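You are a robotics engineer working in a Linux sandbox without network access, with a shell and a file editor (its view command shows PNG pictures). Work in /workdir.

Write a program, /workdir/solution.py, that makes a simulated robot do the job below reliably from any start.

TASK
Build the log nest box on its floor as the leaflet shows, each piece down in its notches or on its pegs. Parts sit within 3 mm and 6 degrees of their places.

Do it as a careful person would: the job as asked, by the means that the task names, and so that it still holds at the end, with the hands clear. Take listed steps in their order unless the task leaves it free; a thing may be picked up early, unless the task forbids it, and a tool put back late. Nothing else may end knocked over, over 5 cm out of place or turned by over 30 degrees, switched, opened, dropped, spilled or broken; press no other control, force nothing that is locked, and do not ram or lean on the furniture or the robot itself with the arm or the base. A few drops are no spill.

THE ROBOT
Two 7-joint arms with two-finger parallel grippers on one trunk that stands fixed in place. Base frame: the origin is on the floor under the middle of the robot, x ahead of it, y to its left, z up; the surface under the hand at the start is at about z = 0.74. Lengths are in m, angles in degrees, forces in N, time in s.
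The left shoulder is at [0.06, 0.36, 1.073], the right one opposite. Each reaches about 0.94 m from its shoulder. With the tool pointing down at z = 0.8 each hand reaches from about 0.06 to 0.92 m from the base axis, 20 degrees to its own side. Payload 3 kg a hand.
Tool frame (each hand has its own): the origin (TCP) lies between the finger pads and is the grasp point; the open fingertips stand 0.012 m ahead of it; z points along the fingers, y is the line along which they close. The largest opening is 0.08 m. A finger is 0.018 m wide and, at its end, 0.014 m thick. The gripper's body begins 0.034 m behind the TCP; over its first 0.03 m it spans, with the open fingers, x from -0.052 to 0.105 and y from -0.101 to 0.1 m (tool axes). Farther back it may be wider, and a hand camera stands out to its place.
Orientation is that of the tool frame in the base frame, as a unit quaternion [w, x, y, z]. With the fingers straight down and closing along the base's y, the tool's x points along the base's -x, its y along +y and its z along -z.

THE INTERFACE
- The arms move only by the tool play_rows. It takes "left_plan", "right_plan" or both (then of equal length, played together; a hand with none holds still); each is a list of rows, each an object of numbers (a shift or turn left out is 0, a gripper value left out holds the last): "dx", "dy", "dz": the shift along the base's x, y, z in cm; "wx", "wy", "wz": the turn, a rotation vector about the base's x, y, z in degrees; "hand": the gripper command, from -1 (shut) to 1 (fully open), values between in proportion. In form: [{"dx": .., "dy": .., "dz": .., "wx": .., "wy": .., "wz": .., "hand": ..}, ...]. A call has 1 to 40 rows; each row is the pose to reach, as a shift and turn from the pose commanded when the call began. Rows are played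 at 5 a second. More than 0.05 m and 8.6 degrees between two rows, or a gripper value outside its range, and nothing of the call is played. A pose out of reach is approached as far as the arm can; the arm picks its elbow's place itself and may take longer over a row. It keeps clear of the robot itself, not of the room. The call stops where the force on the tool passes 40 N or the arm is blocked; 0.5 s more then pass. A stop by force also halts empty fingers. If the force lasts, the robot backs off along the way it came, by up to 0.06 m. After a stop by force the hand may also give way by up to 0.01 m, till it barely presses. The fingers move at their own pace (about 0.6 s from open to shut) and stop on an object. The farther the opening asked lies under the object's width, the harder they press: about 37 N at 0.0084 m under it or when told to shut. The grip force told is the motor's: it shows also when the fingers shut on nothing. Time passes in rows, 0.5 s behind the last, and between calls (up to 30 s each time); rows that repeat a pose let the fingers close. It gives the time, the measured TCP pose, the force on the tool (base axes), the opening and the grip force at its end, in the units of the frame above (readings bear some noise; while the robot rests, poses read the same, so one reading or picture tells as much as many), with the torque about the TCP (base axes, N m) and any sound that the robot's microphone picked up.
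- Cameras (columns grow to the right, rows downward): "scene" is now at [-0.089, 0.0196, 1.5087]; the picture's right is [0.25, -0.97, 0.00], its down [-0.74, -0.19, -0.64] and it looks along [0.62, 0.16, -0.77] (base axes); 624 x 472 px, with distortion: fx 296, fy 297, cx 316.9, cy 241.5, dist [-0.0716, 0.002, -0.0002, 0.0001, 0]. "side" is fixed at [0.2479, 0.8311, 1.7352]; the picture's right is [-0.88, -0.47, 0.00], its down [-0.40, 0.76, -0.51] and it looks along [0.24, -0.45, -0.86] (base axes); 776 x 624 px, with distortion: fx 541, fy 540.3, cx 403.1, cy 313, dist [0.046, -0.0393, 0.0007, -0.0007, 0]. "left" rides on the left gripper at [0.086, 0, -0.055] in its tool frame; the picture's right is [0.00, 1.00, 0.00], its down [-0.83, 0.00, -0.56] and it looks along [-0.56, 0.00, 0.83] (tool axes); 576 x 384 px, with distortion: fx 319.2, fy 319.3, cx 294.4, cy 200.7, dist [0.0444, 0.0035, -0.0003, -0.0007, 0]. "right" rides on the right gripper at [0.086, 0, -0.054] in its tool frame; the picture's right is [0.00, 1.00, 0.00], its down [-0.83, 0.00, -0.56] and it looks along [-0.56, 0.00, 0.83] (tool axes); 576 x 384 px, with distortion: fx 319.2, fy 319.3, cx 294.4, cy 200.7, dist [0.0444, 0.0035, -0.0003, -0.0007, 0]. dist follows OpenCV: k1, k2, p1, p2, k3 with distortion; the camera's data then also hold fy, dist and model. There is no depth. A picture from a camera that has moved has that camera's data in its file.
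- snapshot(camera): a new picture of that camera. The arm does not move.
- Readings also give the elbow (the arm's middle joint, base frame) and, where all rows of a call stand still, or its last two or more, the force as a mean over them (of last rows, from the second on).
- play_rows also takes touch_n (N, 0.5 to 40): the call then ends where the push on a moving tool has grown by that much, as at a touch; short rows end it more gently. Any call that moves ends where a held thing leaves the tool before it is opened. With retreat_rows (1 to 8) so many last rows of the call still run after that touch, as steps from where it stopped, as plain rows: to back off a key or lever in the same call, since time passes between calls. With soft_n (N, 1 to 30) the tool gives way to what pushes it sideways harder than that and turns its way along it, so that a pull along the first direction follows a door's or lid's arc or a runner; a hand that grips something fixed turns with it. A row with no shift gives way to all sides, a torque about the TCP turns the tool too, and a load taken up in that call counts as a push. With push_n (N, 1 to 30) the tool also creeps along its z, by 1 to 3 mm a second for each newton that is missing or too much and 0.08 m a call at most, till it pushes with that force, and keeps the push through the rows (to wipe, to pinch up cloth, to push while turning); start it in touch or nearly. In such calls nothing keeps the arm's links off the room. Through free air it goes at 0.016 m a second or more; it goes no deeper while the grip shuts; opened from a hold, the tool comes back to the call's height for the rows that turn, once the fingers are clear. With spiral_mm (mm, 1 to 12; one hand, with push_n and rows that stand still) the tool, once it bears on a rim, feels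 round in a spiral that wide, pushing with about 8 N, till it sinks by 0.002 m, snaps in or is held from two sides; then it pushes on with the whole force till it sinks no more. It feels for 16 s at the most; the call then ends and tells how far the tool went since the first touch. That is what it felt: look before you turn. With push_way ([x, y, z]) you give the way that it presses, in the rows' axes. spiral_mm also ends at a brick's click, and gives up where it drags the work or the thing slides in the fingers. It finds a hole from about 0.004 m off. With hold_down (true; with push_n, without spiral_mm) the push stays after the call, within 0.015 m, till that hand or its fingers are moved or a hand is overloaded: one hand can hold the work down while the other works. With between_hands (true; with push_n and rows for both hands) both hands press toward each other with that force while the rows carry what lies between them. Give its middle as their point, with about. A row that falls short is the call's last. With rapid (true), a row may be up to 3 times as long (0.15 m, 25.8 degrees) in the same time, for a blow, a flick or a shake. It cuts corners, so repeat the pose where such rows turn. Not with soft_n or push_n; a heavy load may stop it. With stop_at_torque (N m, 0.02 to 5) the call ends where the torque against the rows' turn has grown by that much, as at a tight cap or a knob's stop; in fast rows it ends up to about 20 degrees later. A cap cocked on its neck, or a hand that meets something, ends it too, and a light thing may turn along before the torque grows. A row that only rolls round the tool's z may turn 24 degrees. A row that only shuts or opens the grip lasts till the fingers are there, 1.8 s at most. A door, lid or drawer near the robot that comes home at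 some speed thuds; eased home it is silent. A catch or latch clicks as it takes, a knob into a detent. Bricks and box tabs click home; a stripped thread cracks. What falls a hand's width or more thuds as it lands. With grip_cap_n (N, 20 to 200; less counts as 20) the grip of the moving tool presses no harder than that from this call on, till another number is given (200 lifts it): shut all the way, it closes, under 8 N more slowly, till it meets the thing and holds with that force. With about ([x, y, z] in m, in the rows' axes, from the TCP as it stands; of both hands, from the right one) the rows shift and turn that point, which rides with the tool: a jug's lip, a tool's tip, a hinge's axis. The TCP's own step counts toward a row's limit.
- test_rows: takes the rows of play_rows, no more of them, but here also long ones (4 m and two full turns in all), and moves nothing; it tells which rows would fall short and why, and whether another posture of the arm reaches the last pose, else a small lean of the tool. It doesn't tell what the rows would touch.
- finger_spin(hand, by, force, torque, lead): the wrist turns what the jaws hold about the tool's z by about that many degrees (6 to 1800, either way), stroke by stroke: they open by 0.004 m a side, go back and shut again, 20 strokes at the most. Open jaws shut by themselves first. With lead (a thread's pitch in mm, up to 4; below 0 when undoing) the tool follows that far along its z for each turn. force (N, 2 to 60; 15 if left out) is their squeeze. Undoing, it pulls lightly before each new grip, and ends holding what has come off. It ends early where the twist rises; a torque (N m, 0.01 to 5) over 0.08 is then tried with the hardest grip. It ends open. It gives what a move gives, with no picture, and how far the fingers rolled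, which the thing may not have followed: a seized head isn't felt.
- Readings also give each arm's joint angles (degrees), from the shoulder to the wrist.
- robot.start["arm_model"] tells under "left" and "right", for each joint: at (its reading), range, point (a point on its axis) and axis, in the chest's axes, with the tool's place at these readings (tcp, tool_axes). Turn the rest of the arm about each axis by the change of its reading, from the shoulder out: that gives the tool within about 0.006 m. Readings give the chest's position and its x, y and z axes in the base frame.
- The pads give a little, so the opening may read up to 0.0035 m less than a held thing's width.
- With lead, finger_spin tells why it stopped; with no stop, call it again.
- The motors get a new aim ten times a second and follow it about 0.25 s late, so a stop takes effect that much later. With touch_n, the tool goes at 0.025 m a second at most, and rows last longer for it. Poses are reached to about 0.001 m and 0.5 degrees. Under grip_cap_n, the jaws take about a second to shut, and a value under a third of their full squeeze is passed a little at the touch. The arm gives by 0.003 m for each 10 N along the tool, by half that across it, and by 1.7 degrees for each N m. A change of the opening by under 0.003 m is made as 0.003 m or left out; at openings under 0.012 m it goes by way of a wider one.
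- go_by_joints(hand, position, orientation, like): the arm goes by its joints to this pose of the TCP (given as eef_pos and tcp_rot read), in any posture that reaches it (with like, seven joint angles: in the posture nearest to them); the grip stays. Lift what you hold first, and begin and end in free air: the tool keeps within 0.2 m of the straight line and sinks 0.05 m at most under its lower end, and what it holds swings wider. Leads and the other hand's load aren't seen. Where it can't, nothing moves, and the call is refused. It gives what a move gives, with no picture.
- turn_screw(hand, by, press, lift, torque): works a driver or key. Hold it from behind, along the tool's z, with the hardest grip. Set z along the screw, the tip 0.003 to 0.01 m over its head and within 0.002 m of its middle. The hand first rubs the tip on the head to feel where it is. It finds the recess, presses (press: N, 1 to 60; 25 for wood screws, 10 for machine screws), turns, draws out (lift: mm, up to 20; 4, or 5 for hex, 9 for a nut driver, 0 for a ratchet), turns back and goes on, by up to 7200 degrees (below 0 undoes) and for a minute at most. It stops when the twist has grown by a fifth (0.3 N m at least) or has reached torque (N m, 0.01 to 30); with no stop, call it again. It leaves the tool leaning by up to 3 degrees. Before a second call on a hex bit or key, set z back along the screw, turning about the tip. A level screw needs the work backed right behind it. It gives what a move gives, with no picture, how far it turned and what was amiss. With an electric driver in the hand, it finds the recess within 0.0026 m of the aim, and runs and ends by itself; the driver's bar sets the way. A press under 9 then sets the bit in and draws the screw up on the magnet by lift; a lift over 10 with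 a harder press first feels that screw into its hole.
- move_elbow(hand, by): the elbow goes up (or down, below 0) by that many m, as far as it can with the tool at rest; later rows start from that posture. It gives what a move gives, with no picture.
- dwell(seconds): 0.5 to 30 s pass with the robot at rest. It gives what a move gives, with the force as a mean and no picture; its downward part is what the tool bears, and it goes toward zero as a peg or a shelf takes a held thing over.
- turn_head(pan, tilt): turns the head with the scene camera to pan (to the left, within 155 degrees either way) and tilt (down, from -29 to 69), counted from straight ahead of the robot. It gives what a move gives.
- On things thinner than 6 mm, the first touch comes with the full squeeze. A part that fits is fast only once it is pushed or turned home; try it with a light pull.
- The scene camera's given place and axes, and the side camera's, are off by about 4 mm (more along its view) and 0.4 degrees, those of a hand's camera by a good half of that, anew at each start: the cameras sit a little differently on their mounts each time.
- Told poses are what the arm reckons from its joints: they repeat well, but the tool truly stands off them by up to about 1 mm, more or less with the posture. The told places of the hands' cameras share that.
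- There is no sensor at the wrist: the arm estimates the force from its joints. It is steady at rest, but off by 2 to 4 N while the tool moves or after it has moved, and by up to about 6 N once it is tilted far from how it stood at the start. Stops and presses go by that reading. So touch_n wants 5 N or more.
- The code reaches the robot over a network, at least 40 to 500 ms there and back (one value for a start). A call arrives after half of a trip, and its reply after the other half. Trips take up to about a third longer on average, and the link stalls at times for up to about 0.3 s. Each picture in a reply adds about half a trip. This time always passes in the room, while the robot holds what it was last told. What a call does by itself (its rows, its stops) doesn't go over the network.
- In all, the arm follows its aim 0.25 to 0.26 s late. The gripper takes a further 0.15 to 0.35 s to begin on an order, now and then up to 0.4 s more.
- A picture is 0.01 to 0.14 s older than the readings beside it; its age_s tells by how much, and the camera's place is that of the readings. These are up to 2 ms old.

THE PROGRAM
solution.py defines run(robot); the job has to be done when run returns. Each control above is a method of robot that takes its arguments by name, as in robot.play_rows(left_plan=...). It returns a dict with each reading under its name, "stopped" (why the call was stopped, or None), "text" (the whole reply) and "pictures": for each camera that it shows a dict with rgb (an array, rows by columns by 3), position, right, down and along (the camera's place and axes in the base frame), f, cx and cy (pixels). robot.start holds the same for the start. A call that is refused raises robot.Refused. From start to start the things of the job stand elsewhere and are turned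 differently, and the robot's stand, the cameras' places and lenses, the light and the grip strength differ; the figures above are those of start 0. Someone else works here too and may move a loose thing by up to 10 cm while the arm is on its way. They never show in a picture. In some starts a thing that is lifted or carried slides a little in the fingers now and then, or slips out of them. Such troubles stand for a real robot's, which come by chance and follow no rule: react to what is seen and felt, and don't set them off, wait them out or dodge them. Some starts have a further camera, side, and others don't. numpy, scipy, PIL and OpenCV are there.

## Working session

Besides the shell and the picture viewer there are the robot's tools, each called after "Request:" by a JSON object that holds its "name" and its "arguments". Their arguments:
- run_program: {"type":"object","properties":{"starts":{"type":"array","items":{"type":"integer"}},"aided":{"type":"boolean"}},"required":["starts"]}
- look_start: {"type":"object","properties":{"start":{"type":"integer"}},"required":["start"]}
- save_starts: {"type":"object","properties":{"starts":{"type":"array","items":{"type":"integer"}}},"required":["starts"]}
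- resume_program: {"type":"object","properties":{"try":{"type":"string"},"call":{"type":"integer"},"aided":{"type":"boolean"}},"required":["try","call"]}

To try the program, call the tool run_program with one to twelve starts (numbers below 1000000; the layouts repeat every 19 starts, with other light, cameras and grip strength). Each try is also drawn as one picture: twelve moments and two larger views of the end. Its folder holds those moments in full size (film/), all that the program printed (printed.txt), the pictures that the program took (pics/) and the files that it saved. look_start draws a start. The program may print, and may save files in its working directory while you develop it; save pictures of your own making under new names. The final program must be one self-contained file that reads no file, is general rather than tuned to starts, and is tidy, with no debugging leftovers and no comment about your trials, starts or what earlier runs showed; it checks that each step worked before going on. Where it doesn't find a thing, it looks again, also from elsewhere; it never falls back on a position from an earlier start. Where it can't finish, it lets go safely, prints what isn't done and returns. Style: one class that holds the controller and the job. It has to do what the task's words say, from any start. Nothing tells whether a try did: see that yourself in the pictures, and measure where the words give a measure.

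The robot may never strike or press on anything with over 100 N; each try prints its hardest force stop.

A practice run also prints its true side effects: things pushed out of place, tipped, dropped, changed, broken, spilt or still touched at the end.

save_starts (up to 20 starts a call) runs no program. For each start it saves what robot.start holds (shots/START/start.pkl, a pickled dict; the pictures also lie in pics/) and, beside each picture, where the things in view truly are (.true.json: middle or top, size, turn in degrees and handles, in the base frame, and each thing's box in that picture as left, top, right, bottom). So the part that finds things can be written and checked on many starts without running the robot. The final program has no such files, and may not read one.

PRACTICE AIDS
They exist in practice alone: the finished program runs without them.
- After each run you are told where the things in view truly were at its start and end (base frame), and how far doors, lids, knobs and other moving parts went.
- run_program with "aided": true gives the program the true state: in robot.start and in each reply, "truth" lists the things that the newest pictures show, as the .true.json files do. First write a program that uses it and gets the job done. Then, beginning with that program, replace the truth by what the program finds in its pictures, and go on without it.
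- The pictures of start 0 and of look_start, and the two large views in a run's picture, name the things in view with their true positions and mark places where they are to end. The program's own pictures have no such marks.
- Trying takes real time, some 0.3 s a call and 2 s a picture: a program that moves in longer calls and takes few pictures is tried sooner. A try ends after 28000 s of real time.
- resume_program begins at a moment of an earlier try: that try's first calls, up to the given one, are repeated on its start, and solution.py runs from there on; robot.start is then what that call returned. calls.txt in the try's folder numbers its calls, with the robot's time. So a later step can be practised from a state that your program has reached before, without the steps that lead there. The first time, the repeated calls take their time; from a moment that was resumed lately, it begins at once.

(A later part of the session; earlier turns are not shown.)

View /workdir/v/a.png

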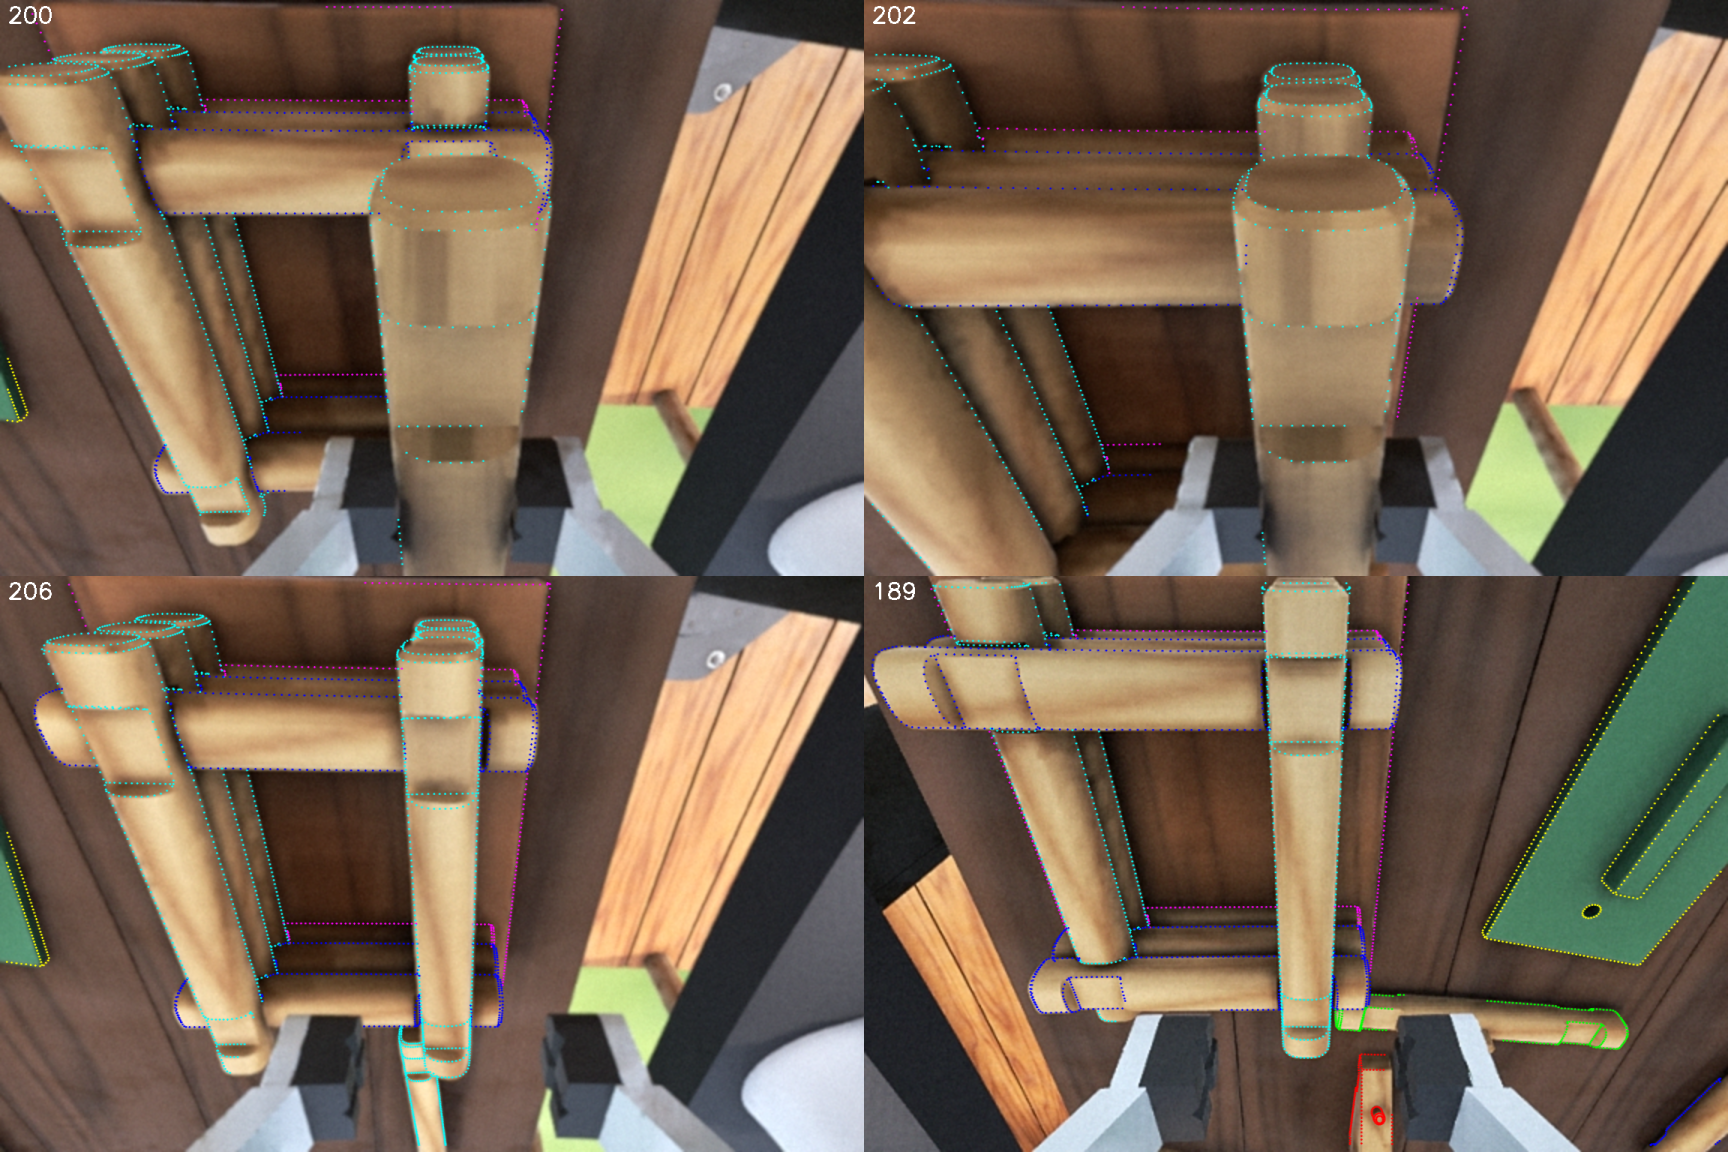

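```bash
cd /workdir; ls runs | cut -c1-3 | uniq -c | tail -20; sed -i 's/if k==.gable.:/if k in ("long log","short log","ridge"):/; s/\[:12\]/[:10]/' dev/t47.py; python dev/t47.py $(ls -d runs/03[0-9]_* runs/04*_* | while read d; do [ -f $d/log.txt ] && echo $d; done) 2>&1 | cut -c1-200
```

```text
      9 027
      1 028
      1 029
      8 030
      1 031
      1 032
      1 033
     10 034
      1 035
      1 036
      1 037
      1 038
      1 039
      1 040
      1 041
     12 042
     12 043
      1 044
     12 045
     12 046
long log 534 short pct [-0.2  0.2  0.7  1.3  1.7  2.9] stop 0.06 dFz [0.5 2.4 4.2] like [0.42 0.69 0.74 0.81] |roll| [0.2 0.6 1.1] dz [-0.3  2.   3.7]
     2.91 0.6 True [-3.2  -0.8   7.7   0.    1.9   1.2   0.74] 045_start99 [294
     2.61 5.6 False [-0.8  -0.2   1.5   0.2   0.4   0.1   0.88] 043_start90 [544
     2.58 5.7 False [-1.4  -0.7   7.2  -0.1   2.5   1.1   0.66] 046_start106 [206
     2.48 6.2 False [-1.4   0.    4.    0.1   0.8   0.4   0.77] 030_start56 [305
     2.36 1.8 True [-0.7  -0.2   0.6  -0.4   0.4  -0.2   0.84] 045_start102 [202
     2.22 6.2 False [-1.2  -0.1   4.4   0.1   0.9   0.3   0.74] 030_start56 [192
     2.03 5.6 False [-1.2   0.4   3.2   0.3   1.    0.2   0.77] 046_start102 [417
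     1.9 1.2 True [-0.5  -0.9   3.6   0.1   1.    0.    0.83] 042_start73 [336
     1.88 5.2 False [-0.7  -1.4   2.8  -0.1   0.6  -0.3   0.82] 045_start99 [392
     1.85 3.5 False [-0.9  -0.    3.8   0.    0.8   0.5   0.76] 030_start56 [125
short log 401 short pct [-0.2  0.2  0.6  1.2  1.4  2.1] stop 0.04 dFz [0.5 2.3 4.2] like [0.32 0.74 0.77 0.84] |roll| [0.3 0.6 1.2] dz [-0.1  1.9  3.4]
     2.13 5.3 False [ 0.1   0.3   3.1  -0.8   1.5   0.4   0.91] 030_start61 [398
     2.04 4.8 False [-1.    0.    3.4   0.4   1.1  -0.    0.82] 045_start101 [340
     1.85 0.1 True [-1.2  -0.4   2.9  -0.3   1.3   0.4   0.78] 030_start49 [81
     1.81 4.9 False [-1.6  0.5  3.4 -0.   1.1 -0.   0.8] 034_start75 [131
     1.76 4.2 False [-1.3   0.7   3.6   0.4   1.2  -0.1   0.84] 045_start96 [84
     1.76 4.6 False [-1.5   0.6   3.   -0.5   1.2  -0.2   0.88] 046_start111 [197
     1.7 4.7 False [-1.2   0.7   1.9   0.2   0.7  -0.2   0.85] 034_start65 [97
     1.63 2.8 False [-1.6   0.2   2.7  -0.3   1.    0.4   0.81] 034_start71 [83
     1.61 1.7 False [ 0.2   0.2   1.7  -0.4   0.6  -0.2   0.89] 043_start92 [284
     1.54 3.4 False [-0.6  -0.    2.2  -0.1   0.8  -0.1   0.85] 034_start66 [157
gable 133 short pct [-0.9 -0.5  0.   0.6  2.3  3.8] stop 0.02 dFz [-0.4  0.8  2.6] like [0.43 0.83 0.85 0.9 ] |roll| [0.1 0.2 0.4] dz [-1.6 -0.5  0.6]
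ridge 66 short pct [0.4 0.7 1.1 1.6 1.8 2.1] stop 0.02 dFz [2.2 3.8 5.5] like [0.65 0.66 0.73 0.83] |roll| [0.2 0.4 0.5] dz [0.2 1.4 3.7]
     2.09 4.4 False [-0.8  -0.4   3.5   0.1   1.2  -0.3   0.79] 030_start60 [395
     1.88 2.1 False [-1.5  -0.2   2.7   0.2   0.6  -0.6   0.74] 045_start105 [369
     1.82 4.0 False [-1.7  -0.6   2.7  -0.2   0.8   0.1   0.78] 043_start92 [374
     1.75 3.5 False [-0.8  -0.3   1.3  -0.2   0.3   0.2   0.88] 030_start58 [440
     1.7 4.3 False [ 0.3   0.7   1.    0.2   0.1  -0.4   0.84] 034_start75 [590
     1.68 4.6 False [-1.3  -0.3   3.3  -0.    0.9   0.4   0.77] 045_start98 [339
     1.67 3.4 False [ 0.6  -0.1   1.3   0.    0.2  -0.4   0.84] 042_start12345 [439
     1.62 5.6 False [-1.4   0.1   2.2  -0.1   0.7   0.1   0.78] 042_start78 [448
     1.59 6.4 False [-1.4  -0.    3.3   0.3   1.   -0.3   0.73] 042_start73 [406
     1.52 5.0 False [-1.1   0.3   3.2  -0.2   0.9   0.3   0.79] 030_start62 [326
roof 127 short pct [-0.1  0.4  0.9  1.5  2.1  2.9] stop 0.03 dFz [0.8 2.4 4.2] like [0.75 0.8  0.81 0.87] |roll| [0.1 0.3 1.9] dz [-0.4  0.5  2.5]
chimney 63 short pct [-0.6 -0.4  0.1 11.2 13.2 15.4] stop 0.17 dFz [-0.8  0.5  2.3] like [0.73 0.74 0.75 0.82] |roll| [0.1 0.4 0.7] dz [-1.1 -0.3  0.6]
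```

Request:
{"name": "run_program", "arguments": {"starts": [117,118,119,120,121,122,123,124,125,126,127,128]}}

```text
start 117: the program ran to its end; ended at 1228 s after 508 calls; force stops 0; side effects: none; picture: runs/047_start117/film.png
truly, at the start (base frame, m): nest box floor middle [0.585, 0.262, 0.755], turned 175.0 degrees; long notched log middle [0.414, 0.359, 0.751], turned 81.0 degrees; long notched log middle [0.473, 0.512, 0.751], turned -91.0 degrees; short notched log middle [0.421, 0.118, 0.751], turned -89.0 degrees; short notched log middle [0.479, 0.024, 0.751], turned -89.0 degrees; long notched log middle [0.517, 0.468, 0.751], turned -88.0 degrees; long notched log middle [0.584, 0.49, 0.751], turned -95.0 degrees; short notched log middle [0.531, 0.043, 0.751], turned -95.0 degrees; short notched log middle [0.585, 0.072, 0.751], turned -89.0 degrees; long notched log middle [0.64, 0.47, 0.751], turned -89.0 degrees; long notched log middle [0.685, 0.485, 0.751], turned -90.0 degrees; short notched log middle [0.663, 0.039, 0.751], turned -71.0 degrees; short notched log middle [0.798, -0.004, 0.751], turned -96.0 degrees; long notched log middle [0.759, 0.425, 0.751], turned -106.0 degrees; long notched log middle [0.62, 0.637, 0.751], turned 163.0 degrees; holed gable middle [0.451, -0.18, 0.771], turned -158.0 degrees
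truly, at the end (base frame, m): nest box floor middle [0.586, 0.262, 0.755], turned 175.0 degrees; long notched log middle [0.59, 0.309, 0.771], turned 175.0 degrees; long notched log middle [0.59, 0.309, 0.838], turned 175.0 degrees; short notched log middle [0.652, 0.256, 0.782], turned -95.0 degrees; short notched log middle [0.652, 0.256, 0.827], turned -95.0 degrees; long notched log middle [0.582, 0.214, 0.838], turned -5.0 degrees; long notched log middle [0.582, 0.214, 0.771], turned 175.0 degrees; short notched log middle [0.521, 0.267, 0.804], turned -95.0 degrees; short notched log middle [0.652, 0.256, 0.804], turned -95.0 degrees; long notched log middle [0.59, 0.31, 0.815], turned -5.0 degrees; long notched log middle [0.582, 0.214, 0.815], turned 175.0 degrees; short notched log middle [0.52, 0.267, 0.782], turned -95.0 degrees; short notched log middle [0.52, 0.267, 0.827], turned -95.0 degrees; long notched log middle [0.59, 0.31, 0.793], turned 176.0 degrees; long notched log middle [0.583, 0.214, 0.793], turned 176.0 degrees; holed gable middle [0.651, 0.256, 0.869], turned 175.0 degrees
[46] Piece 1: the long log left the fingers.
[304] Piece 13: the long log left the fingers.
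[351] Piece 13: the long log does not sit in its place.
[508] The nest box is built.
built 20 real 1168

start 118: the program ran to its end; ended at 994 s after 466 calls; force stops 0; side effects: none; picture: runs/047_start118/film.png
truly, at the start (base frame, m): nest box floor middle [0.431, 0.179, 0.755], turned -173.0 degrees; long notched log middle [0.331, 0.463, 0.751], turned -88.0 degrees; long notched log middle [0.413, 0.445, 0.751], turned -86.0 degrees; short notched log middle [0.341, -0.038, 0.751], turned -88.0 degrees; short notched log middle [0.395, -0.045, 0.751], turned -91.0 degrees; long notched log middle [0.402, 0.306, 0.751], turned 1.0 degrees; long notched log middle [0.49, 0.451, 0.751], turned -94.0 degrees; short notched log middle [0.441, -0.03, 0.751], turned -91.0 degrees; short notched log middle [0.485, -0.015, 0.751], turned -90.0 degrees; long notched log middle [0.543, 0.43, 0.751], turned -91.0 degrees; long notched log middle [0.585, 0.435, 0.751], turned -90.0 degrees; short notched log middle [0.533, -0.024, 0.751], turned -94.0 degrees; short notched log middle [0.61, 0.02, 0.751], turned -104.0 degrees; long notched log middle [0.635, 0.435, 0.751], turned -90.0 degrees; long notched log middle [0.763, 0.546, 0.751], turned 149.0 degrees; holed gable middle [0.428, -0.264, 0.771], turned 60.0 degrees
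truly, at the end (base frame, m): nest box floor middle [0.431, 0.179, 0.755], turned -173.0 degrees; long notched log middle [0.425, 0.227, 0.838], turned -173.0 degrees; long notched log middle [0.425, 0.227, 0.771], turned -173.0 degrees; short notched log middle [0.366, 0.171, 0.782], turned -83.0 degrees; short notched log middle [0.365, 0.171, 0.827], turned -83.0 degrees; long notched log middle [0.437, 0.131, 0.771], turned 7.0 degrees; long notched log middle [0.425, 0.226, 0.793], turned -173.0 degrees; short notched log middle [0.497, 0.187, 0.804], turned -83.0 degrees; short notched log middle [0.366, 0.171, 0.804], turned -83.0 degrees; long notched log middle [0.437, 0.132, 0.838], turned -173.0 degrees; long notched log middle [0.425, 0.227, 0.815], turned -173.0 degrees; short notched log middle [0.497, 0.187, 0.782], turned -83.0 degrees; short notched log middle [0.496, 0.187, 0.827], turned -83.0 degrees; long notched log middle [0.437, 0.131, 0.815], turned -173.0 degrees; long notched log middle [0.437, 0.131, 0.793], turned -173.0 degrees; holed gable middle [0.496, 0.187, 0.869], turned -173.0 degrees
[76] Piece 3: the right fingers did not close on their part.
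[339] Piece 16: the gable left the fingers.
[466] The nest box is built.
built 20 real 1016

start 119: the program ran to its end; ended at 904 s after 414 calls; force stops 0; side effects: none; picture: runs/047_start119/film.png
truly, at the start (base frame, m): nest box floor middle [0.54, 0.119, 0.755], turned 169.0 degrees; long notched log middle [0.419, 0.331, 0.751], turned -88.0 degrees; long notched log middle [0.485, 0.335, 0.751], turned -90.0 degrees; short notched log middle [0.44, -0.156, 0.751], turned -92.0 degrees; short notched log middle [0.493, -0.118, 0.751], turned -87.0 degrees; long notched log middle [0.535, 0.335, 0.751], turned -90.0 degrees; long notched log middle [0.585, 0.335, 0.751], turned -90.0 degrees; short notched log middle [0.544, -0.125, 0.751], turned -89.0 degrees; short notched log middle [0.6, -0.129, 0.751], turned 78.0 degrees; long notched log middle [0.635, 0.335, 0.751], turned -90.0 degrees; long notched log middle [0.674, 0.433, 0.751], turned 90.0 degrees; short notched log middle [0.732, -0.077, 0.751], turned 8.0 degrees; short notched log middle [0.802, -0.214, 0.751], turned 84.0 degrees; long notched log middle [0.734, 0.328, 0.751], turned -88.0 degrees; long notched log middle [0.903, 0.351, 0.751], turned 90.0 degrees; holed gable middle [0.436, -0.328, 0.771], turned -17.0 degrees
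truly, at the end (base frame, m): nest box floor middle [0.54, 0.119, 0.755], turned 169.0 degrees; long notched log middle [0.549, 0.166, 0.771], turned -11.0 degrees; long notched log middle [0.531, 0.071, 0.771], turned -11.0 degrees; short notched log middle [0.605, 0.106, 0.827], turned -101.0 degrees; short notched log middle [0.605, 0.106, 0.804], turned -101.0 degrees; long notched log middle [0.55, 0.166, 0.793], turned -11.0 degrees; long notched log middle [0.532, 0.071, 0.793], turned -11.0 degrees; short notched log middle [0.476, 0.131, 0.804], turned -101.0 degrees; short notched log middle [0.476, 0.131, 0.782], turned 79.0 degrees; long notched log middle [0.549, 0.165, 0.815], turned 169.0 degrees; long notched log middle [0.531, 0.071, 0.815], turned 169.0 degrees; short notched log middle [0.605, 0.106, 0.782], turned 79.0 degrees; short notched log middle [0.476, 0.131, 0.827], turned 79.0 degrees; long notched log middle [0.549, 0.166, 0.838], turned -11.0 degrees; long notched log middle [0.532, 0.071, 0.838], turned -11.0 degrees; holed gable middle [0.475, 0.131, 0.869], turned -11.0 degrees
[414] The nest box is built.
built 20 real 884

start 120: the program ran to its end; ended at 884 s after 399 calls; force stops 0; side effects: none; picture: runs/047_start120/film.png
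truly, at the start (base frame, m): nest box floor middle [0.531, 0.176, 0.755], turned -175.0 degrees; long notched log middle [0.422, 0.382, 0.751], turned -83.0 degrees; long notched log middle [0.483, 0.389, 0.751], turned -85.0 degrees; short notched log middle [0.481, -0.032, 0.751], turned -82.0 degrees; short notched log middle [0.51, -0.327, 0.751], turned -21.0 degrees; long notched log middle [0.531, 0.4, 0.751], turned -90.0 degrees; long notched log middle [0.591, 0.395, 0.751], turned -91.0 degrees; short notched log middle [0.539, -0.042, 0.751], turned -94.0 degrees; short notched log middle [0.593, -0.055, 0.751], turned -93.0 degrees; long notched log middle [0.635, 0.385, 0.751], turned -90.0 degrees; long notched log middle [0.686, 0.364, 0.751], turned 95.0 degrees; short notched log middle [0.641, -0.026, 0.751], turned -88.0 degrees; short notched log middle [0.689, -0.063, 0.751], turned -93.0 degrees; long notched log middle [0.634, 0.536, 0.751], turned -179.0 degrees; long notched log middle [0.798, 0.391, 0.751], turned 58.0 degrees; holed gable middle [0.596, -0.171, 0.771], turned -89.0 degrees
truly, at the end (base frame, m): nest box floor middle [0.531, 0.176, 0.755], turned -175.0 degrees; long notched log middle [0.535, 0.128, 0.771], turned 5.0 degrees; long notched log middle [0.527, 0.223, 0.793], turned 5.0 degrees; short notched log middle [0.465, 0.17, 0.782], turned -85.0 degrees; short notched log middle [0.597, 0.182, 0.827], turned -85.0 degrees; long notched log middle [0.535, 0.128, 0.815], turned -175.0 degrees; long notched log middle [0.527, 0.224, 0.838], turned 5.0 degrees; short notched log middle [0.597, 0.182, 0.782], turned -85.0 degrees; short notched log middle [0.465, 0.17, 0.804], turned -85.0 degrees; long notched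 log middle [0.535, 0.129, 0.838], turned -175.0 degrees; long notched log middle [0.527, 0.224, 0.815], turned 5.0 degrees; short notched log middle [0.597, 0.182, 0.804], turned -85.0 degrees; short notched log middle [0.465, 0.171, 0.827], turned -85.0 degrees; long notched log middle [0.527, 0.223, 0.771], turned -175.0 degrees; long notched log middle [0.535, 0.128, 0.793], turned 5.0 degrees; holed gable middle [0.596, 0.182, 0.869], turned -175.0 degrees
[399] The nest box is built.
built 20 real 888

start 121: the program ran to its end; ended at 858 s after 402 calls; force stops 0; side effects: none; picture: runs/047_start121/film.png
truly, at the start (base frame, m): nest box floor middle [0.404, 0.238, 0.755], turned 91.0 degrees; long notched log middle [0.262, 0.513, 0.751], turned -91.0 degrees; long notched log middle [0.321, 0.486, 0.751], turned -91.0 degrees; short notched log middle [0.263, 0.102, 0.751], turned 102.0 degrees; short notched log middle [0.318, 0.022, 0.751], turned -91.0 degrees; long notched log middle [0.368, 0.477, 0.751], turned -92.0 degrees; long notched log middle [0.436, 0.498, 0.751], turned -91.0 degrees; short notched log middle [0.395, -0.268, 0.751], turned 3.0 degrees; short notched log middle [0.41, 0.023, 0.751], turned -63.0 degrees; long notched log middle [0.483, 0.507, 0.751], turned -86.0 degrees; long notched log middle [0.532, 0.424, 0.751], turned -91.0 degrees; short notched log middle [0.485, 0.035, 0.751], turned -90.0 degrees; short notched log middle [0.535, 0.035, 0.751], turned -90.0 degrees; long notched log middle [0.591, 0.466, 0.751], turned -78.0 degrees; long notched log middle [0.683, 0.452, 0.751], turned 84.0 degrees; holed gable middle [0.66, -0.174, 0.771], turned -91.0 degrees
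truly, at the end (base frame, m): nest box floor middle [0.404, 0.238, 0.755], turned 91.0 degrees; long notched log middle [0.451, 0.239, 0.838], turned -89.0 degrees; long notched log middle [0.356, 0.237, 0.815], turned 91.0 degrees; short notched log middle [0.402, 0.304, 0.827], turned 1.0 degrees; short notched log middle [0.405, 0.172, 0.827], turned -179.0 degrees; long notched log middle [0.452, 0.239, 0.815], turned -89.0 degrees; long notched log middle [0.451, 0.239, 0.793], turned 91.0 degrees; short notched log middle [0.402, 0.304, 0.804], turned 1.0 degrees; short notched log middle [0.405, 0.172, 0.782], turned 1.0 degrees; long notched log middle [0.355, 0.237, 0.793], turned 91.0 degrees; long notched log middle [0.452, 0.239, 0.771], turned 91.0 degrees; short notched log middle [0.402, 0.304, 0.782], turned 1.0 degrees; short notched log middle [0.405, 0.172, 0.804], turned 1.0 degrees; long notched log middle [0.356, 0.237, 0.771], turned -89.0 degrees; long notched log middle [0.355, 0.237, 0.838], turned -89.0 degrees; holed gable middle [0.402, 0.304, 0.869], turned -89.0 degrees
[402] The nest box is built.
built 20 real 863

start 122: the program ran to its end; ended at 863 s after 411 calls; force stops 0; side effects: none; picture: runs/047_start122/film.png
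truly, at the start (base frame, m): nest box floor middle [0.597, 0.281, 0.755], turned -174.0 degrees; long notched log middle [0.425, 0.551, 0.751], turned -81.0 degrees; long notched log middle [0.497, 0.534, 0.751], turned -90.0 degrees; short notched log middle [0.425, 0.168, 0.751], turned 79.0 degrees; short notched log middle [0.531, 0.073, 0.751], turned -77.0 degrees; long notched log middle [0.535, 0.535, 0.751], turned -90.0 degrees; long notched log middle [0.628, 0.496, 0.751], turned -88.0 degrees; short notched log middle [0.715, -0.156, 0.751], turned -29.0 degrees; short notched log middle [0.592, 0.077, 0.751], turned -90.0 degrees; long notched log middle [0.754, 0.706, 0.751], turned 84.0 degrees; long notched log middle [0.696, 0.55, 0.751], turned -85.0 degrees; short notched log middle [0.637, 0.067, 0.751], turned -88.0 degrees; short notched log middle [0.707, 0.088, 0.751], turned -83.0 degrees; long notched log middle [0.605, 0.706, 0.751], turned -9.0 degrees; long notched log middle [0.876, 0.629, 0.751], turned 98.0 degrees; holed gable middle [0.531, -0.073, 0.771], turned -61.0 degrees
truly, at the end (base frame, m): nest box floor middle [0.597, 0.281, 0.755], turned -174.0 degrees; long notched log middle [0.592, 0.328, 0.793], turned -174.0 degrees; long notched log middle [0.592, 0.328, 0.815], turned -174.0 degrees; short notched log middle [0.532, 0.274, 0.782], turned 96.0 degrees; short notched log middle [0.663, 0.288, 0.782], turned -84.0 degrees; long notched log middle [0.603, 0.232, 0.838], turned -174.0 degrees; long notched log middle [0.602, 0.233, 0.771], turned -174.0 degrees; short notched log middle [0.663, 0.287, 0.827], turned -84.0 degrees; short notched log middle [0.532, 0.273, 0.827], turned -84.0 degrees; long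 notched log middle [0.603, 0.233, 0.815], turned 6.0 degrees; long notched log middle [0.603, 0.233, 0.793], turned -174.0 degrees; short notched log middle [0.663, 0.288, 0.804], turned -84.0 degrees; short notched log middle [0.532, 0.274, 0.804], turned -84.0 degrees; long notched log middle [0.592, 0.328, 0.771], turned 6.0 degrees; long notched log middle [0.592, 0.328, 0.838], turned 6.0 degrees; holed gable middle [0.663, 0.287, 0.869], turned -174.0 degrees
[411] The nest box is built.
built 20 real 874

start 123: the program ran to its end; ended at 843 s after 386 calls; force stops 0; side effects: none; picture: runs/047_start123/film.png
truly, at the start (base frame, m): nest box floor middle [0.5, 0.134, 0.755], turned -169.0 degrees; long notched log middle [0.373, 0.391, 0.751], turned -84.0 degrees; long notched log middle [0.438, 0.349, 0.751], turned -95.0 degrees; short notched log middle [0.359, -0.166, 0.751], turned 101.0 degrees; short notched log middle [0.495, -0.216, 0.751], turned 175.0 degrees; long notched log middle [0.513, 0.394, 0.751], turned -102.0 degrees; long notched log middle [0.788, 0.367, 0.751], turned -86.0 degrees; short notched log middle [0.456, -0.058, 0.751], turned -62.0 degrees; short notched log middle [0.544, -0.062, 0.751], turned -88.0 degrees; long notched log middle [0.587, 0.382, 0.751], turned -94.0 degrees; long notched log middle [0.639, 0.389, 0.751], turned -91.0 degrees; short notched log middle [0.585, -0.065, 0.751], turned -90.0 degrees; short notched log middle [0.644, -0.066, 0.751], turned -101.0 degrees; long notched log middle [0.68, 0.371, 0.751], turned -89.0 degrees; long notched log middle [0.732, 0.402, 0.751], turned -93.0 degrees; holed gable middle [0.54, -0.269, 0.771], turned -92.0 degrees
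truly, at the end (base frame, m): nest box floor middle [0.5, 0.134, 0.755], turned -169.0 degrees; long notched log middle [0.509, 0.087, 0.815], turned 11.0 degrees; long notched log middle [0.509, 0.087, 0.771], turned 11.0 degrees; short notched log middle [0.565, 0.146, 0.782], turned 101.0 degrees; short notched log middle [0.565, 0.146, 0.827], turned -79.0 degrees; long notched log middle [0.491, 0.181, 0.771], turned -169.0 degrees; long notched log middle [0.491, 0.181, 0.838], turned 11.0 degrees; short notched log middle [0.435, 0.122, 0.782], turned -79.0 degrees; short notched log middle [0.435, 0.122, 0.827], turned -79.0 degrees; long notched log middle [0.509, 0.087, 0.793], turned -169.0 degrees; long notched log middle [0.509, 0.087, 0.838], turned -169.0 degrees; short notched log middle [0.565, 0.147, 0.804], turned -79.0 degrees; short notched log middle [0.435, 0.122, 0.804], turned -79.0 degrees; long notched log middle [0.491, 0.181, 0.815], turned -169.0 degrees; long notched log middle [0.491, 0.181, 0.793], turned -169.0 degrees; holed gable middle [0.565, 0.147, 0.869], turned 11.0 degrees
[386] The nest box is built.
built 20 real 882

start 124: the program ran to its end; ended at 935 s after 419 calls; force stops 0; side effects: none; picture: runs/047_start124/film.png
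truly, at the start (base frame, m): nest box floor middle [0.579, 0.116, 0.755], turned 177.0 degrees; long notched log middle [0.425, 0.164, 0.751], turned -85.0 degrees; long notched log middle [0.477, 0.32, 0.751], turned -86.0 degrees; short notched log middle [0.407, -0.132, 0.751], turned -90.0 degrees; short notched log middle [0.49, -0.129, 0.751], turned -85.0 degrees; long notched log middle [0.534, 0.323, 0.751], turned -85.0 degrees; long notched log middle [0.585, 0.335, 0.751], turned -90.0 degrees; short notched log middle [0.538, -0.069, 0.751], turned -91.0 degrees; short notched log middle [0.587, -0.099, 0.751], turned -90.0 degrees; long notched log middle [0.627, 0.372, 0.751], turned -89.0 degrees; long notched log middle [0.679, 0.365, 0.751], turned -96.0 degrees; short notched log middle [0.629, -0.129, 0.751], turned -91.0 degrees; short notched log middle [0.704, -0.152, 0.751], turned -92.0 degrees; long notched log middle [0.734, 0.304, 0.751], turned -88.0 degrees; long notched log middle [0.814, 0.354, 0.751], turned -104.0 degrees; holed gable middle [0.526, -0.361, 0.771], turned -169.0 degrees
truly, at the end (base frame, m): nest box floor middle [0.579, 0.116, 0.755], turned 177.0 degrees; long notched log middle [0.582, 0.164, 0.771], turned -3.0 degrees; long notched log middle [0.576, 0.068, 0.771], turned -3.0 degrees; short notched log middle [0.645, 0.112, 0.804], turned -93.0 degrees; short notched log middle [0.513, 0.12, 0.804], turned -93.0 degrees; long notched log middle [0.582, 0.164, 0.793], turned -3.0 degrees; long notched log middle [0.582, 0.164, 0.838], turned -3.0 degrees; short notched log middle [0.645, 0.112, 0.782], turned -93.0 degrees; short notched log middle [0.513, 0.119, 0.827], turned -93.0 degrees; long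 notched log middle [0.576, 0.068, 0.815], turned 177.0 degrees; long notched log middle [0.582, 0.164, 0.815], turned -3.0 degrees; short notched log middle [0.645, 0.112, 0.827], turned -93.0 degrees; short notched log middle [0.513, 0.12, 0.782], turned -93.0 degrees; long notched log middle [0.577, 0.068, 0.793], turned -3.0 degrees; long notched log middle [0.576, 0.068, 0.838], turned 177.0 degrees; holed gable middle [0.645, 0.112, 0.869], turned -3.0 degrees
[73] Piece 3: the left hand met something.
[419] The nest box is built.
built 20 real 949

start 125: the program ran to its end; ended at 1180 s after 508 calls; force stops 1, the hardest at 40 N; side effects: none; picture: runs/047_start125/film.png
truly, at the start (base frame, m): nest box floor middle [0.423, 0.147, 0.755], turned 92.0 degrees; long notched log middle [0.321, 0.393, 0.751], turned -92.0 degrees; long notched log middle [0.379, 0.401, 0.751], turned -84.0 degrees; short notched log middle [0.343, -0.06, 0.751], turned -90.0 degrees; short notched log middle [0.398, -0.077, 0.751], turned -90.0 degrees; long notched log middle [0.436, 0.423, 0.751], turned -84.0 degrees; long notched log middle [0.488, 0.396, 0.751], turned -93.0 degrees; short notched log middle [0.464, -0.074, 0.751], turned -89.0 degrees; short notched log middle [0.297, -0.032, 0.751], turned -92.0 degrees; long notched log middle [0.541, 0.401, 0.751], turned -92.0 degrees; long notched log middle [0.593, 0.414, 0.751], turned -89.0 degrees; short notched log middle [0.79, -0.111, 0.751], turned 84.0 degrees; short notched log middle [0.452, -0.369, 0.751], turned 55.0 degrees; long notched log middle [0.647, 0.402, 0.751], turned -99.0 degrees; long notched log middle [0.752, 0.491, 0.751], turned 90.0 degrees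; holed gable middle [0.528, -0.137, 0.771], turned -180.0 degrees
truly, at the end (base frame, m): nest box floor middle [0.423, 0.147, 0.755], turned 92.0 degrees; long notched log middle [0.471, 0.148, 0.838], turned -88.0 degrees; long notched log middle [0.375, 0.145, 0.815], turned 92.0 degrees; short notched log middle [0.425, 0.081, 0.804], turned -178.0 degrees; short notched log middle [0.425, 0.081, 0.782], turned 2.0 degrees; long notched log middle [0.471, 0.149, 0.771], turned -88.0 degrees; long notched log middle [0.375, 0.145, 0.771], turned 92.0 degrees; short notched log middle [0.421, 0.213, 0.782], turned 2.0 degrees; short notched log middle [0.421, 0.213, 0.804], turned -178.0 degrees; long notched log middle [0.471, 0.148, 0.793], turned 92.0 degrees; long notched log middle [0.375, 0.146, 0.793], turned -88.0 degrees; short notched log middle [0.421, 0.212, 0.827], turned 2.0 degrees; short notched log middle [0.425, 0.081, 0.827], turned 2.0 degrees; long notched log middle [0.471, 0.148, 0.815], turned 92.0 degrees; long notched log middle [0.375, 0.145, 0.838], turned 92.0 degrees; holed gable middle [0.421, 0.213, 0.869], turned -88.0 degrees
[159] Piece 8: the left fingers did not close on their part.
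[296] Piece 11: the short log left the fingers.
[508] The nest box is built.
built 20 real 1124

start 126: the program ran to its end; ended at 1203 s after 542 calls; force stops 0; side effects: none; picture: runs/047_start126/film.png
truly, at the start (base frame, m): nest box floor middle [0.474, 0.168, 0.755], turned -179.0 degrees; long notched log middle [0.338, 0.372, 0.751], turned -91.0 degrees; long notched log middle [0.391, 0.416, 0.751], turned -94.0 degrees; short notched log middle [0.326, 0.006, 0.751], turned -92.0 degrees; short notched log middle [0.391, -0.011, 0.751], turned -94.0 degrees; long notched log middle [0.445, 0.437, 0.751], turned -90.0 degrees; long notched log middle [0.49, 0.418, 0.751], turned -90.0 degrees; short notched log middle [0.435, -0.015, 0.751], turned -90.0 degrees; short notched log middle [0.485, -0.011, 0.751], turned -95.0 degrees; long notched log middle [0.537, 0.45, 0.751], turned -85.0 degrees; long notched log middle [0.594, 0.445, 0.751], turned -88.0 degrees; short notched log middle [0.665, -0.047, 0.751], turned 61.0 degrees; short notched log middle [0.557, -0.011, 0.751], turned -85.0 degrees; long notched log middle [0.64, 0.384, 0.751], turned -88.0 degrees; long notched log middle [0.693, 0.416, 0.751], turned -94.0 degrees; holed gable middle [0.383, -0.287, 0.771], turned 46.0 degrees
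truly, at the end (base frame, m): nest box floor middle [0.474, 0.168, 0.755], turned -179.0 degrees; long notched log middle [0.473, 0.216, 0.771], turned -179.0 degrees; long notched log middle [0.475, 0.12, 0.771], turned 1.0 degrees; short notched log middle [0.54, 0.169, 0.782], turned -89.0 degrees; short notched log middle [0.54, 0.17, 0.827], turned -89.0 degrees; long notched log middle [0.473, 0.216, 0.793], turned -179.0 degrees; long notched log middle [0.475, 0.12, 0.793], turned -179.0 degrees; short notched log middle [0.408, 0.167, 0.827], turned -89.0 degrees; short notched log middle [0.54, 0.169, 0.804], turned 91.0 degrees; long notched log middle [0.475, 0.12, 0.815], turned -179.0 degrees; long notched log middle [0.475, 0.12, 0.838], turned -179.0 degrees; short notched log middle [0.408, 0.167, 0.804], turned 91.0 degrees; short notched log middle [0.408, 0.167, 0.782], turned -89.0 degrees; long notched log middle [0.474, 0.216, 0.815], turned -179.0 degrees; long notched log middle [0.473, 0.216, 0.838], turned 1.0 degrees; holed gable middle [0.54, 0.169, 0.869], turned 1.0 degrees
[60] Piece 2: the right hand met something.
[180] Piece 7: the short log left the fingers.
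[542] The nest box is built.
built 20 real 1189

start 127: the program ran to its end; ended at 583 s after 235 calls; force stops 0; side effects: none; picture: runs/047_start127/film.png
truly, at the start (base frame, m): nest box floor middle [0.622, 0.187, 0.755], turned -90.0 degrees; long notched log middle [0.442, 0.451, 0.751], turned -89.0 degrees; long notched log middle [0.498, 0.443, 0.751], turned -96.0 degrees; short notched log middle [0.441, 0.01, 0.751], turned -89.0 degrees; short notched log middle [0.487, 0.021, 0.751], turned -91.0 degrees; long notched log middle [0.547, 0.403, 0.751], turned 89.0 degrees; long notched log middle [0.585, 0.435, 0.751], turned -90.0 degrees; short notched log middle [0.535, -0.015, 0.751], turned -90.0 degrees; short notched log middle [0.456, 0.235, 0.751], turned -118.0 degrees; long notched log middle [0.639, 0.476, 0.751], turned -84.0 degrees; long notched log middle [0.694, 0.42, 0.751], turned -91.0 degrees; short notched log middle [0.608, -0.051, 0.751], turned -111.0 degrees; short notched log middle [0.678, -0.072, 0.751], turned -86.0 degrees; long notched log middle [0.742, 0.443, 0.751], turned -93.0 degrees; long notched log middle [0.838, 0.421, 0.751], turned -98.0 degrees; holed gable middle [0.732, -0.229, 0.771], turned -125.0 degrees
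truly, at the end (base frame, m): nest box floor middle [0.622, 0.187, 0.755], turned -90.0 degrees; long notched log middle [0.67, 0.187, 0.771], turned 90.0 degrees; long notched log middle [0.498, 0.443, 0.751], turned -96.0 degrees; short notched log middle [0.441, 0.01, 0.751], turned -89.0 degrees; short notched log middle [0.487, 0.021, 0.751], turned -91.0 degrees; long notched log middle [0.547, 0.403, 0.751], turned 89.0 degrees; long notched log middle [0.585, 0.435, 0.751], turned -90.0 degrees; short notched log middle [0.535, -0.015, 0.751], turned -90.0 degrees; short notched log middle [0.623, 0.121, 0.782], turned -180.0 degrees; long notched log middle [0.574, 0.187, 0.771], turned 90.0 degrees; long notched log middle [0.694, 0.42, 0.751], turned -91.0 degrees; short notched log middle [0.479, 0.6, 0.751], turned -127.0 degrees; short notched log middle [0.678, -0.072, 0.751], turned -86.0 degrees; long notched log middle [0.742, 0.443, 0.751], turned -93.0 degrees; long notched log middle [0.838, 0.421, 0.751], turned -98.0 degrees; holed gable middle [0.732, -0.229, 0.771], turned -125.0 degrees
[90] Piece 4: the left hand met something.
[131] Piece 4: the short log left the fingers.
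[194] Piece 4: the left hand did not get where it should.
[200] Piece 4: there is no place to put the short log.
[206] Piece 4: there is no place to put the short log.
[212] Piece 4: there is no place to put the short log.
[218] Piece 4: there is no place to put the short log.
[224] Piece 4: there is no place to put the short log.
[230] While clearing the hands: there is no place to put the short log.
[235] Not built in: short log, long log, long log, short log, short log, long log, long log, short log, short log, long log, long log, gable, gable, ridge, roof, roof, chimney.
built 3 real 641

start 128: the program ran to its end; ended at 879 s after 390 calls; force stops 0; side effects: none; picture: runs/047_start128/film.png
truly, at the start (base frame, m): nest box floor middle [0.352, 0.156, 0.755], turned 77.0 degrees; long notched log middle [0.277, 0.41, 0.751], turned -97.0 degrees; long notched log middle [0.335, 0.387, 0.751], turned -85.0 degrees; short notched log middle [0.281, -0.104, 0.751], turned 79.0 degrees; short notched log middle [0.335, -0.065, 0.751], turned -90.0 degrees; long notched log middle [0.385, 0.385, 0.751], turned -90.0 degrees; long notched log middle [0.435, 0.385, 0.751], turned -90.0 degrees; short notched log middle [0.382, -0.061, 0.751], turned -88.0 degrees; short notched log middle [0.446, -0.092, 0.751], turned -89.0 degrees; long notched log middle [0.479, 0.394, 0.751], turned -91.0 degrees; long notched log middle [0.533, 0.375, 0.751], turned -87.0 degrees; short notched log middle [0.485, -0.065, 0.751], turned -90.0 degrees; short notched log middle [0.531, -0.074, 0.751], turned -93.0 degrees; long notched log middle [0.578, 0.42, 0.751], turned -92.0 degrees; long notched log middle [0.763, 0.439, 0.751], turned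 -37.0 degrees; holed gable middle [0.573, -0.227, 0.771], turned -100.0 degrees
truly, at the end (base frame, m): nest box floor middle [0.352, 0.157, 0.755], turned 78.0 degrees; long notched log middle [0.399, 0.146, 0.771], turned -103.0 degrees; long notched log middle [0.305, 0.167, 0.771], turned -103.0 degrees; short notched log middle [0.337, 0.092, 0.782], turned 167.0 degrees; short notched log middle [0.337, 0.092, 0.804], turned -13.0 degrees; long notched log middle [0.398, 0.146, 0.793], turned -103.0 degrees; long notched log middle [0.398, 0.147, 0.838], turned -103.0 degrees; short notched log middle [0.366, 0.221, 0.782], turned -12.0 degrees; short notched log middle [0.366, 0.221, 0.827], turned -13.0 degrees; long notched log middle [0.305, 0.167, 0.815], turned -103.0 degrees; long notched log middle [0.398, 0.146, 0.815], turned 77.0 degrees; short notched log middle [0.337, 0.092, 0.827], turned -13.0 degrees; short notched log middle [0.366, 0.221, 0.804], turned 167.0 degrees; long notched log middle [0.305, 0.167, 0.793], turned -102.0 degrees; long notched log middle [0.305, 0.168, 0.838], turned -103.0 degrees; holed gable middle [0.366, 0.222, 0.869], turned -103.0 degrees
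[390] The nest box is built.
built 20 real 905
```

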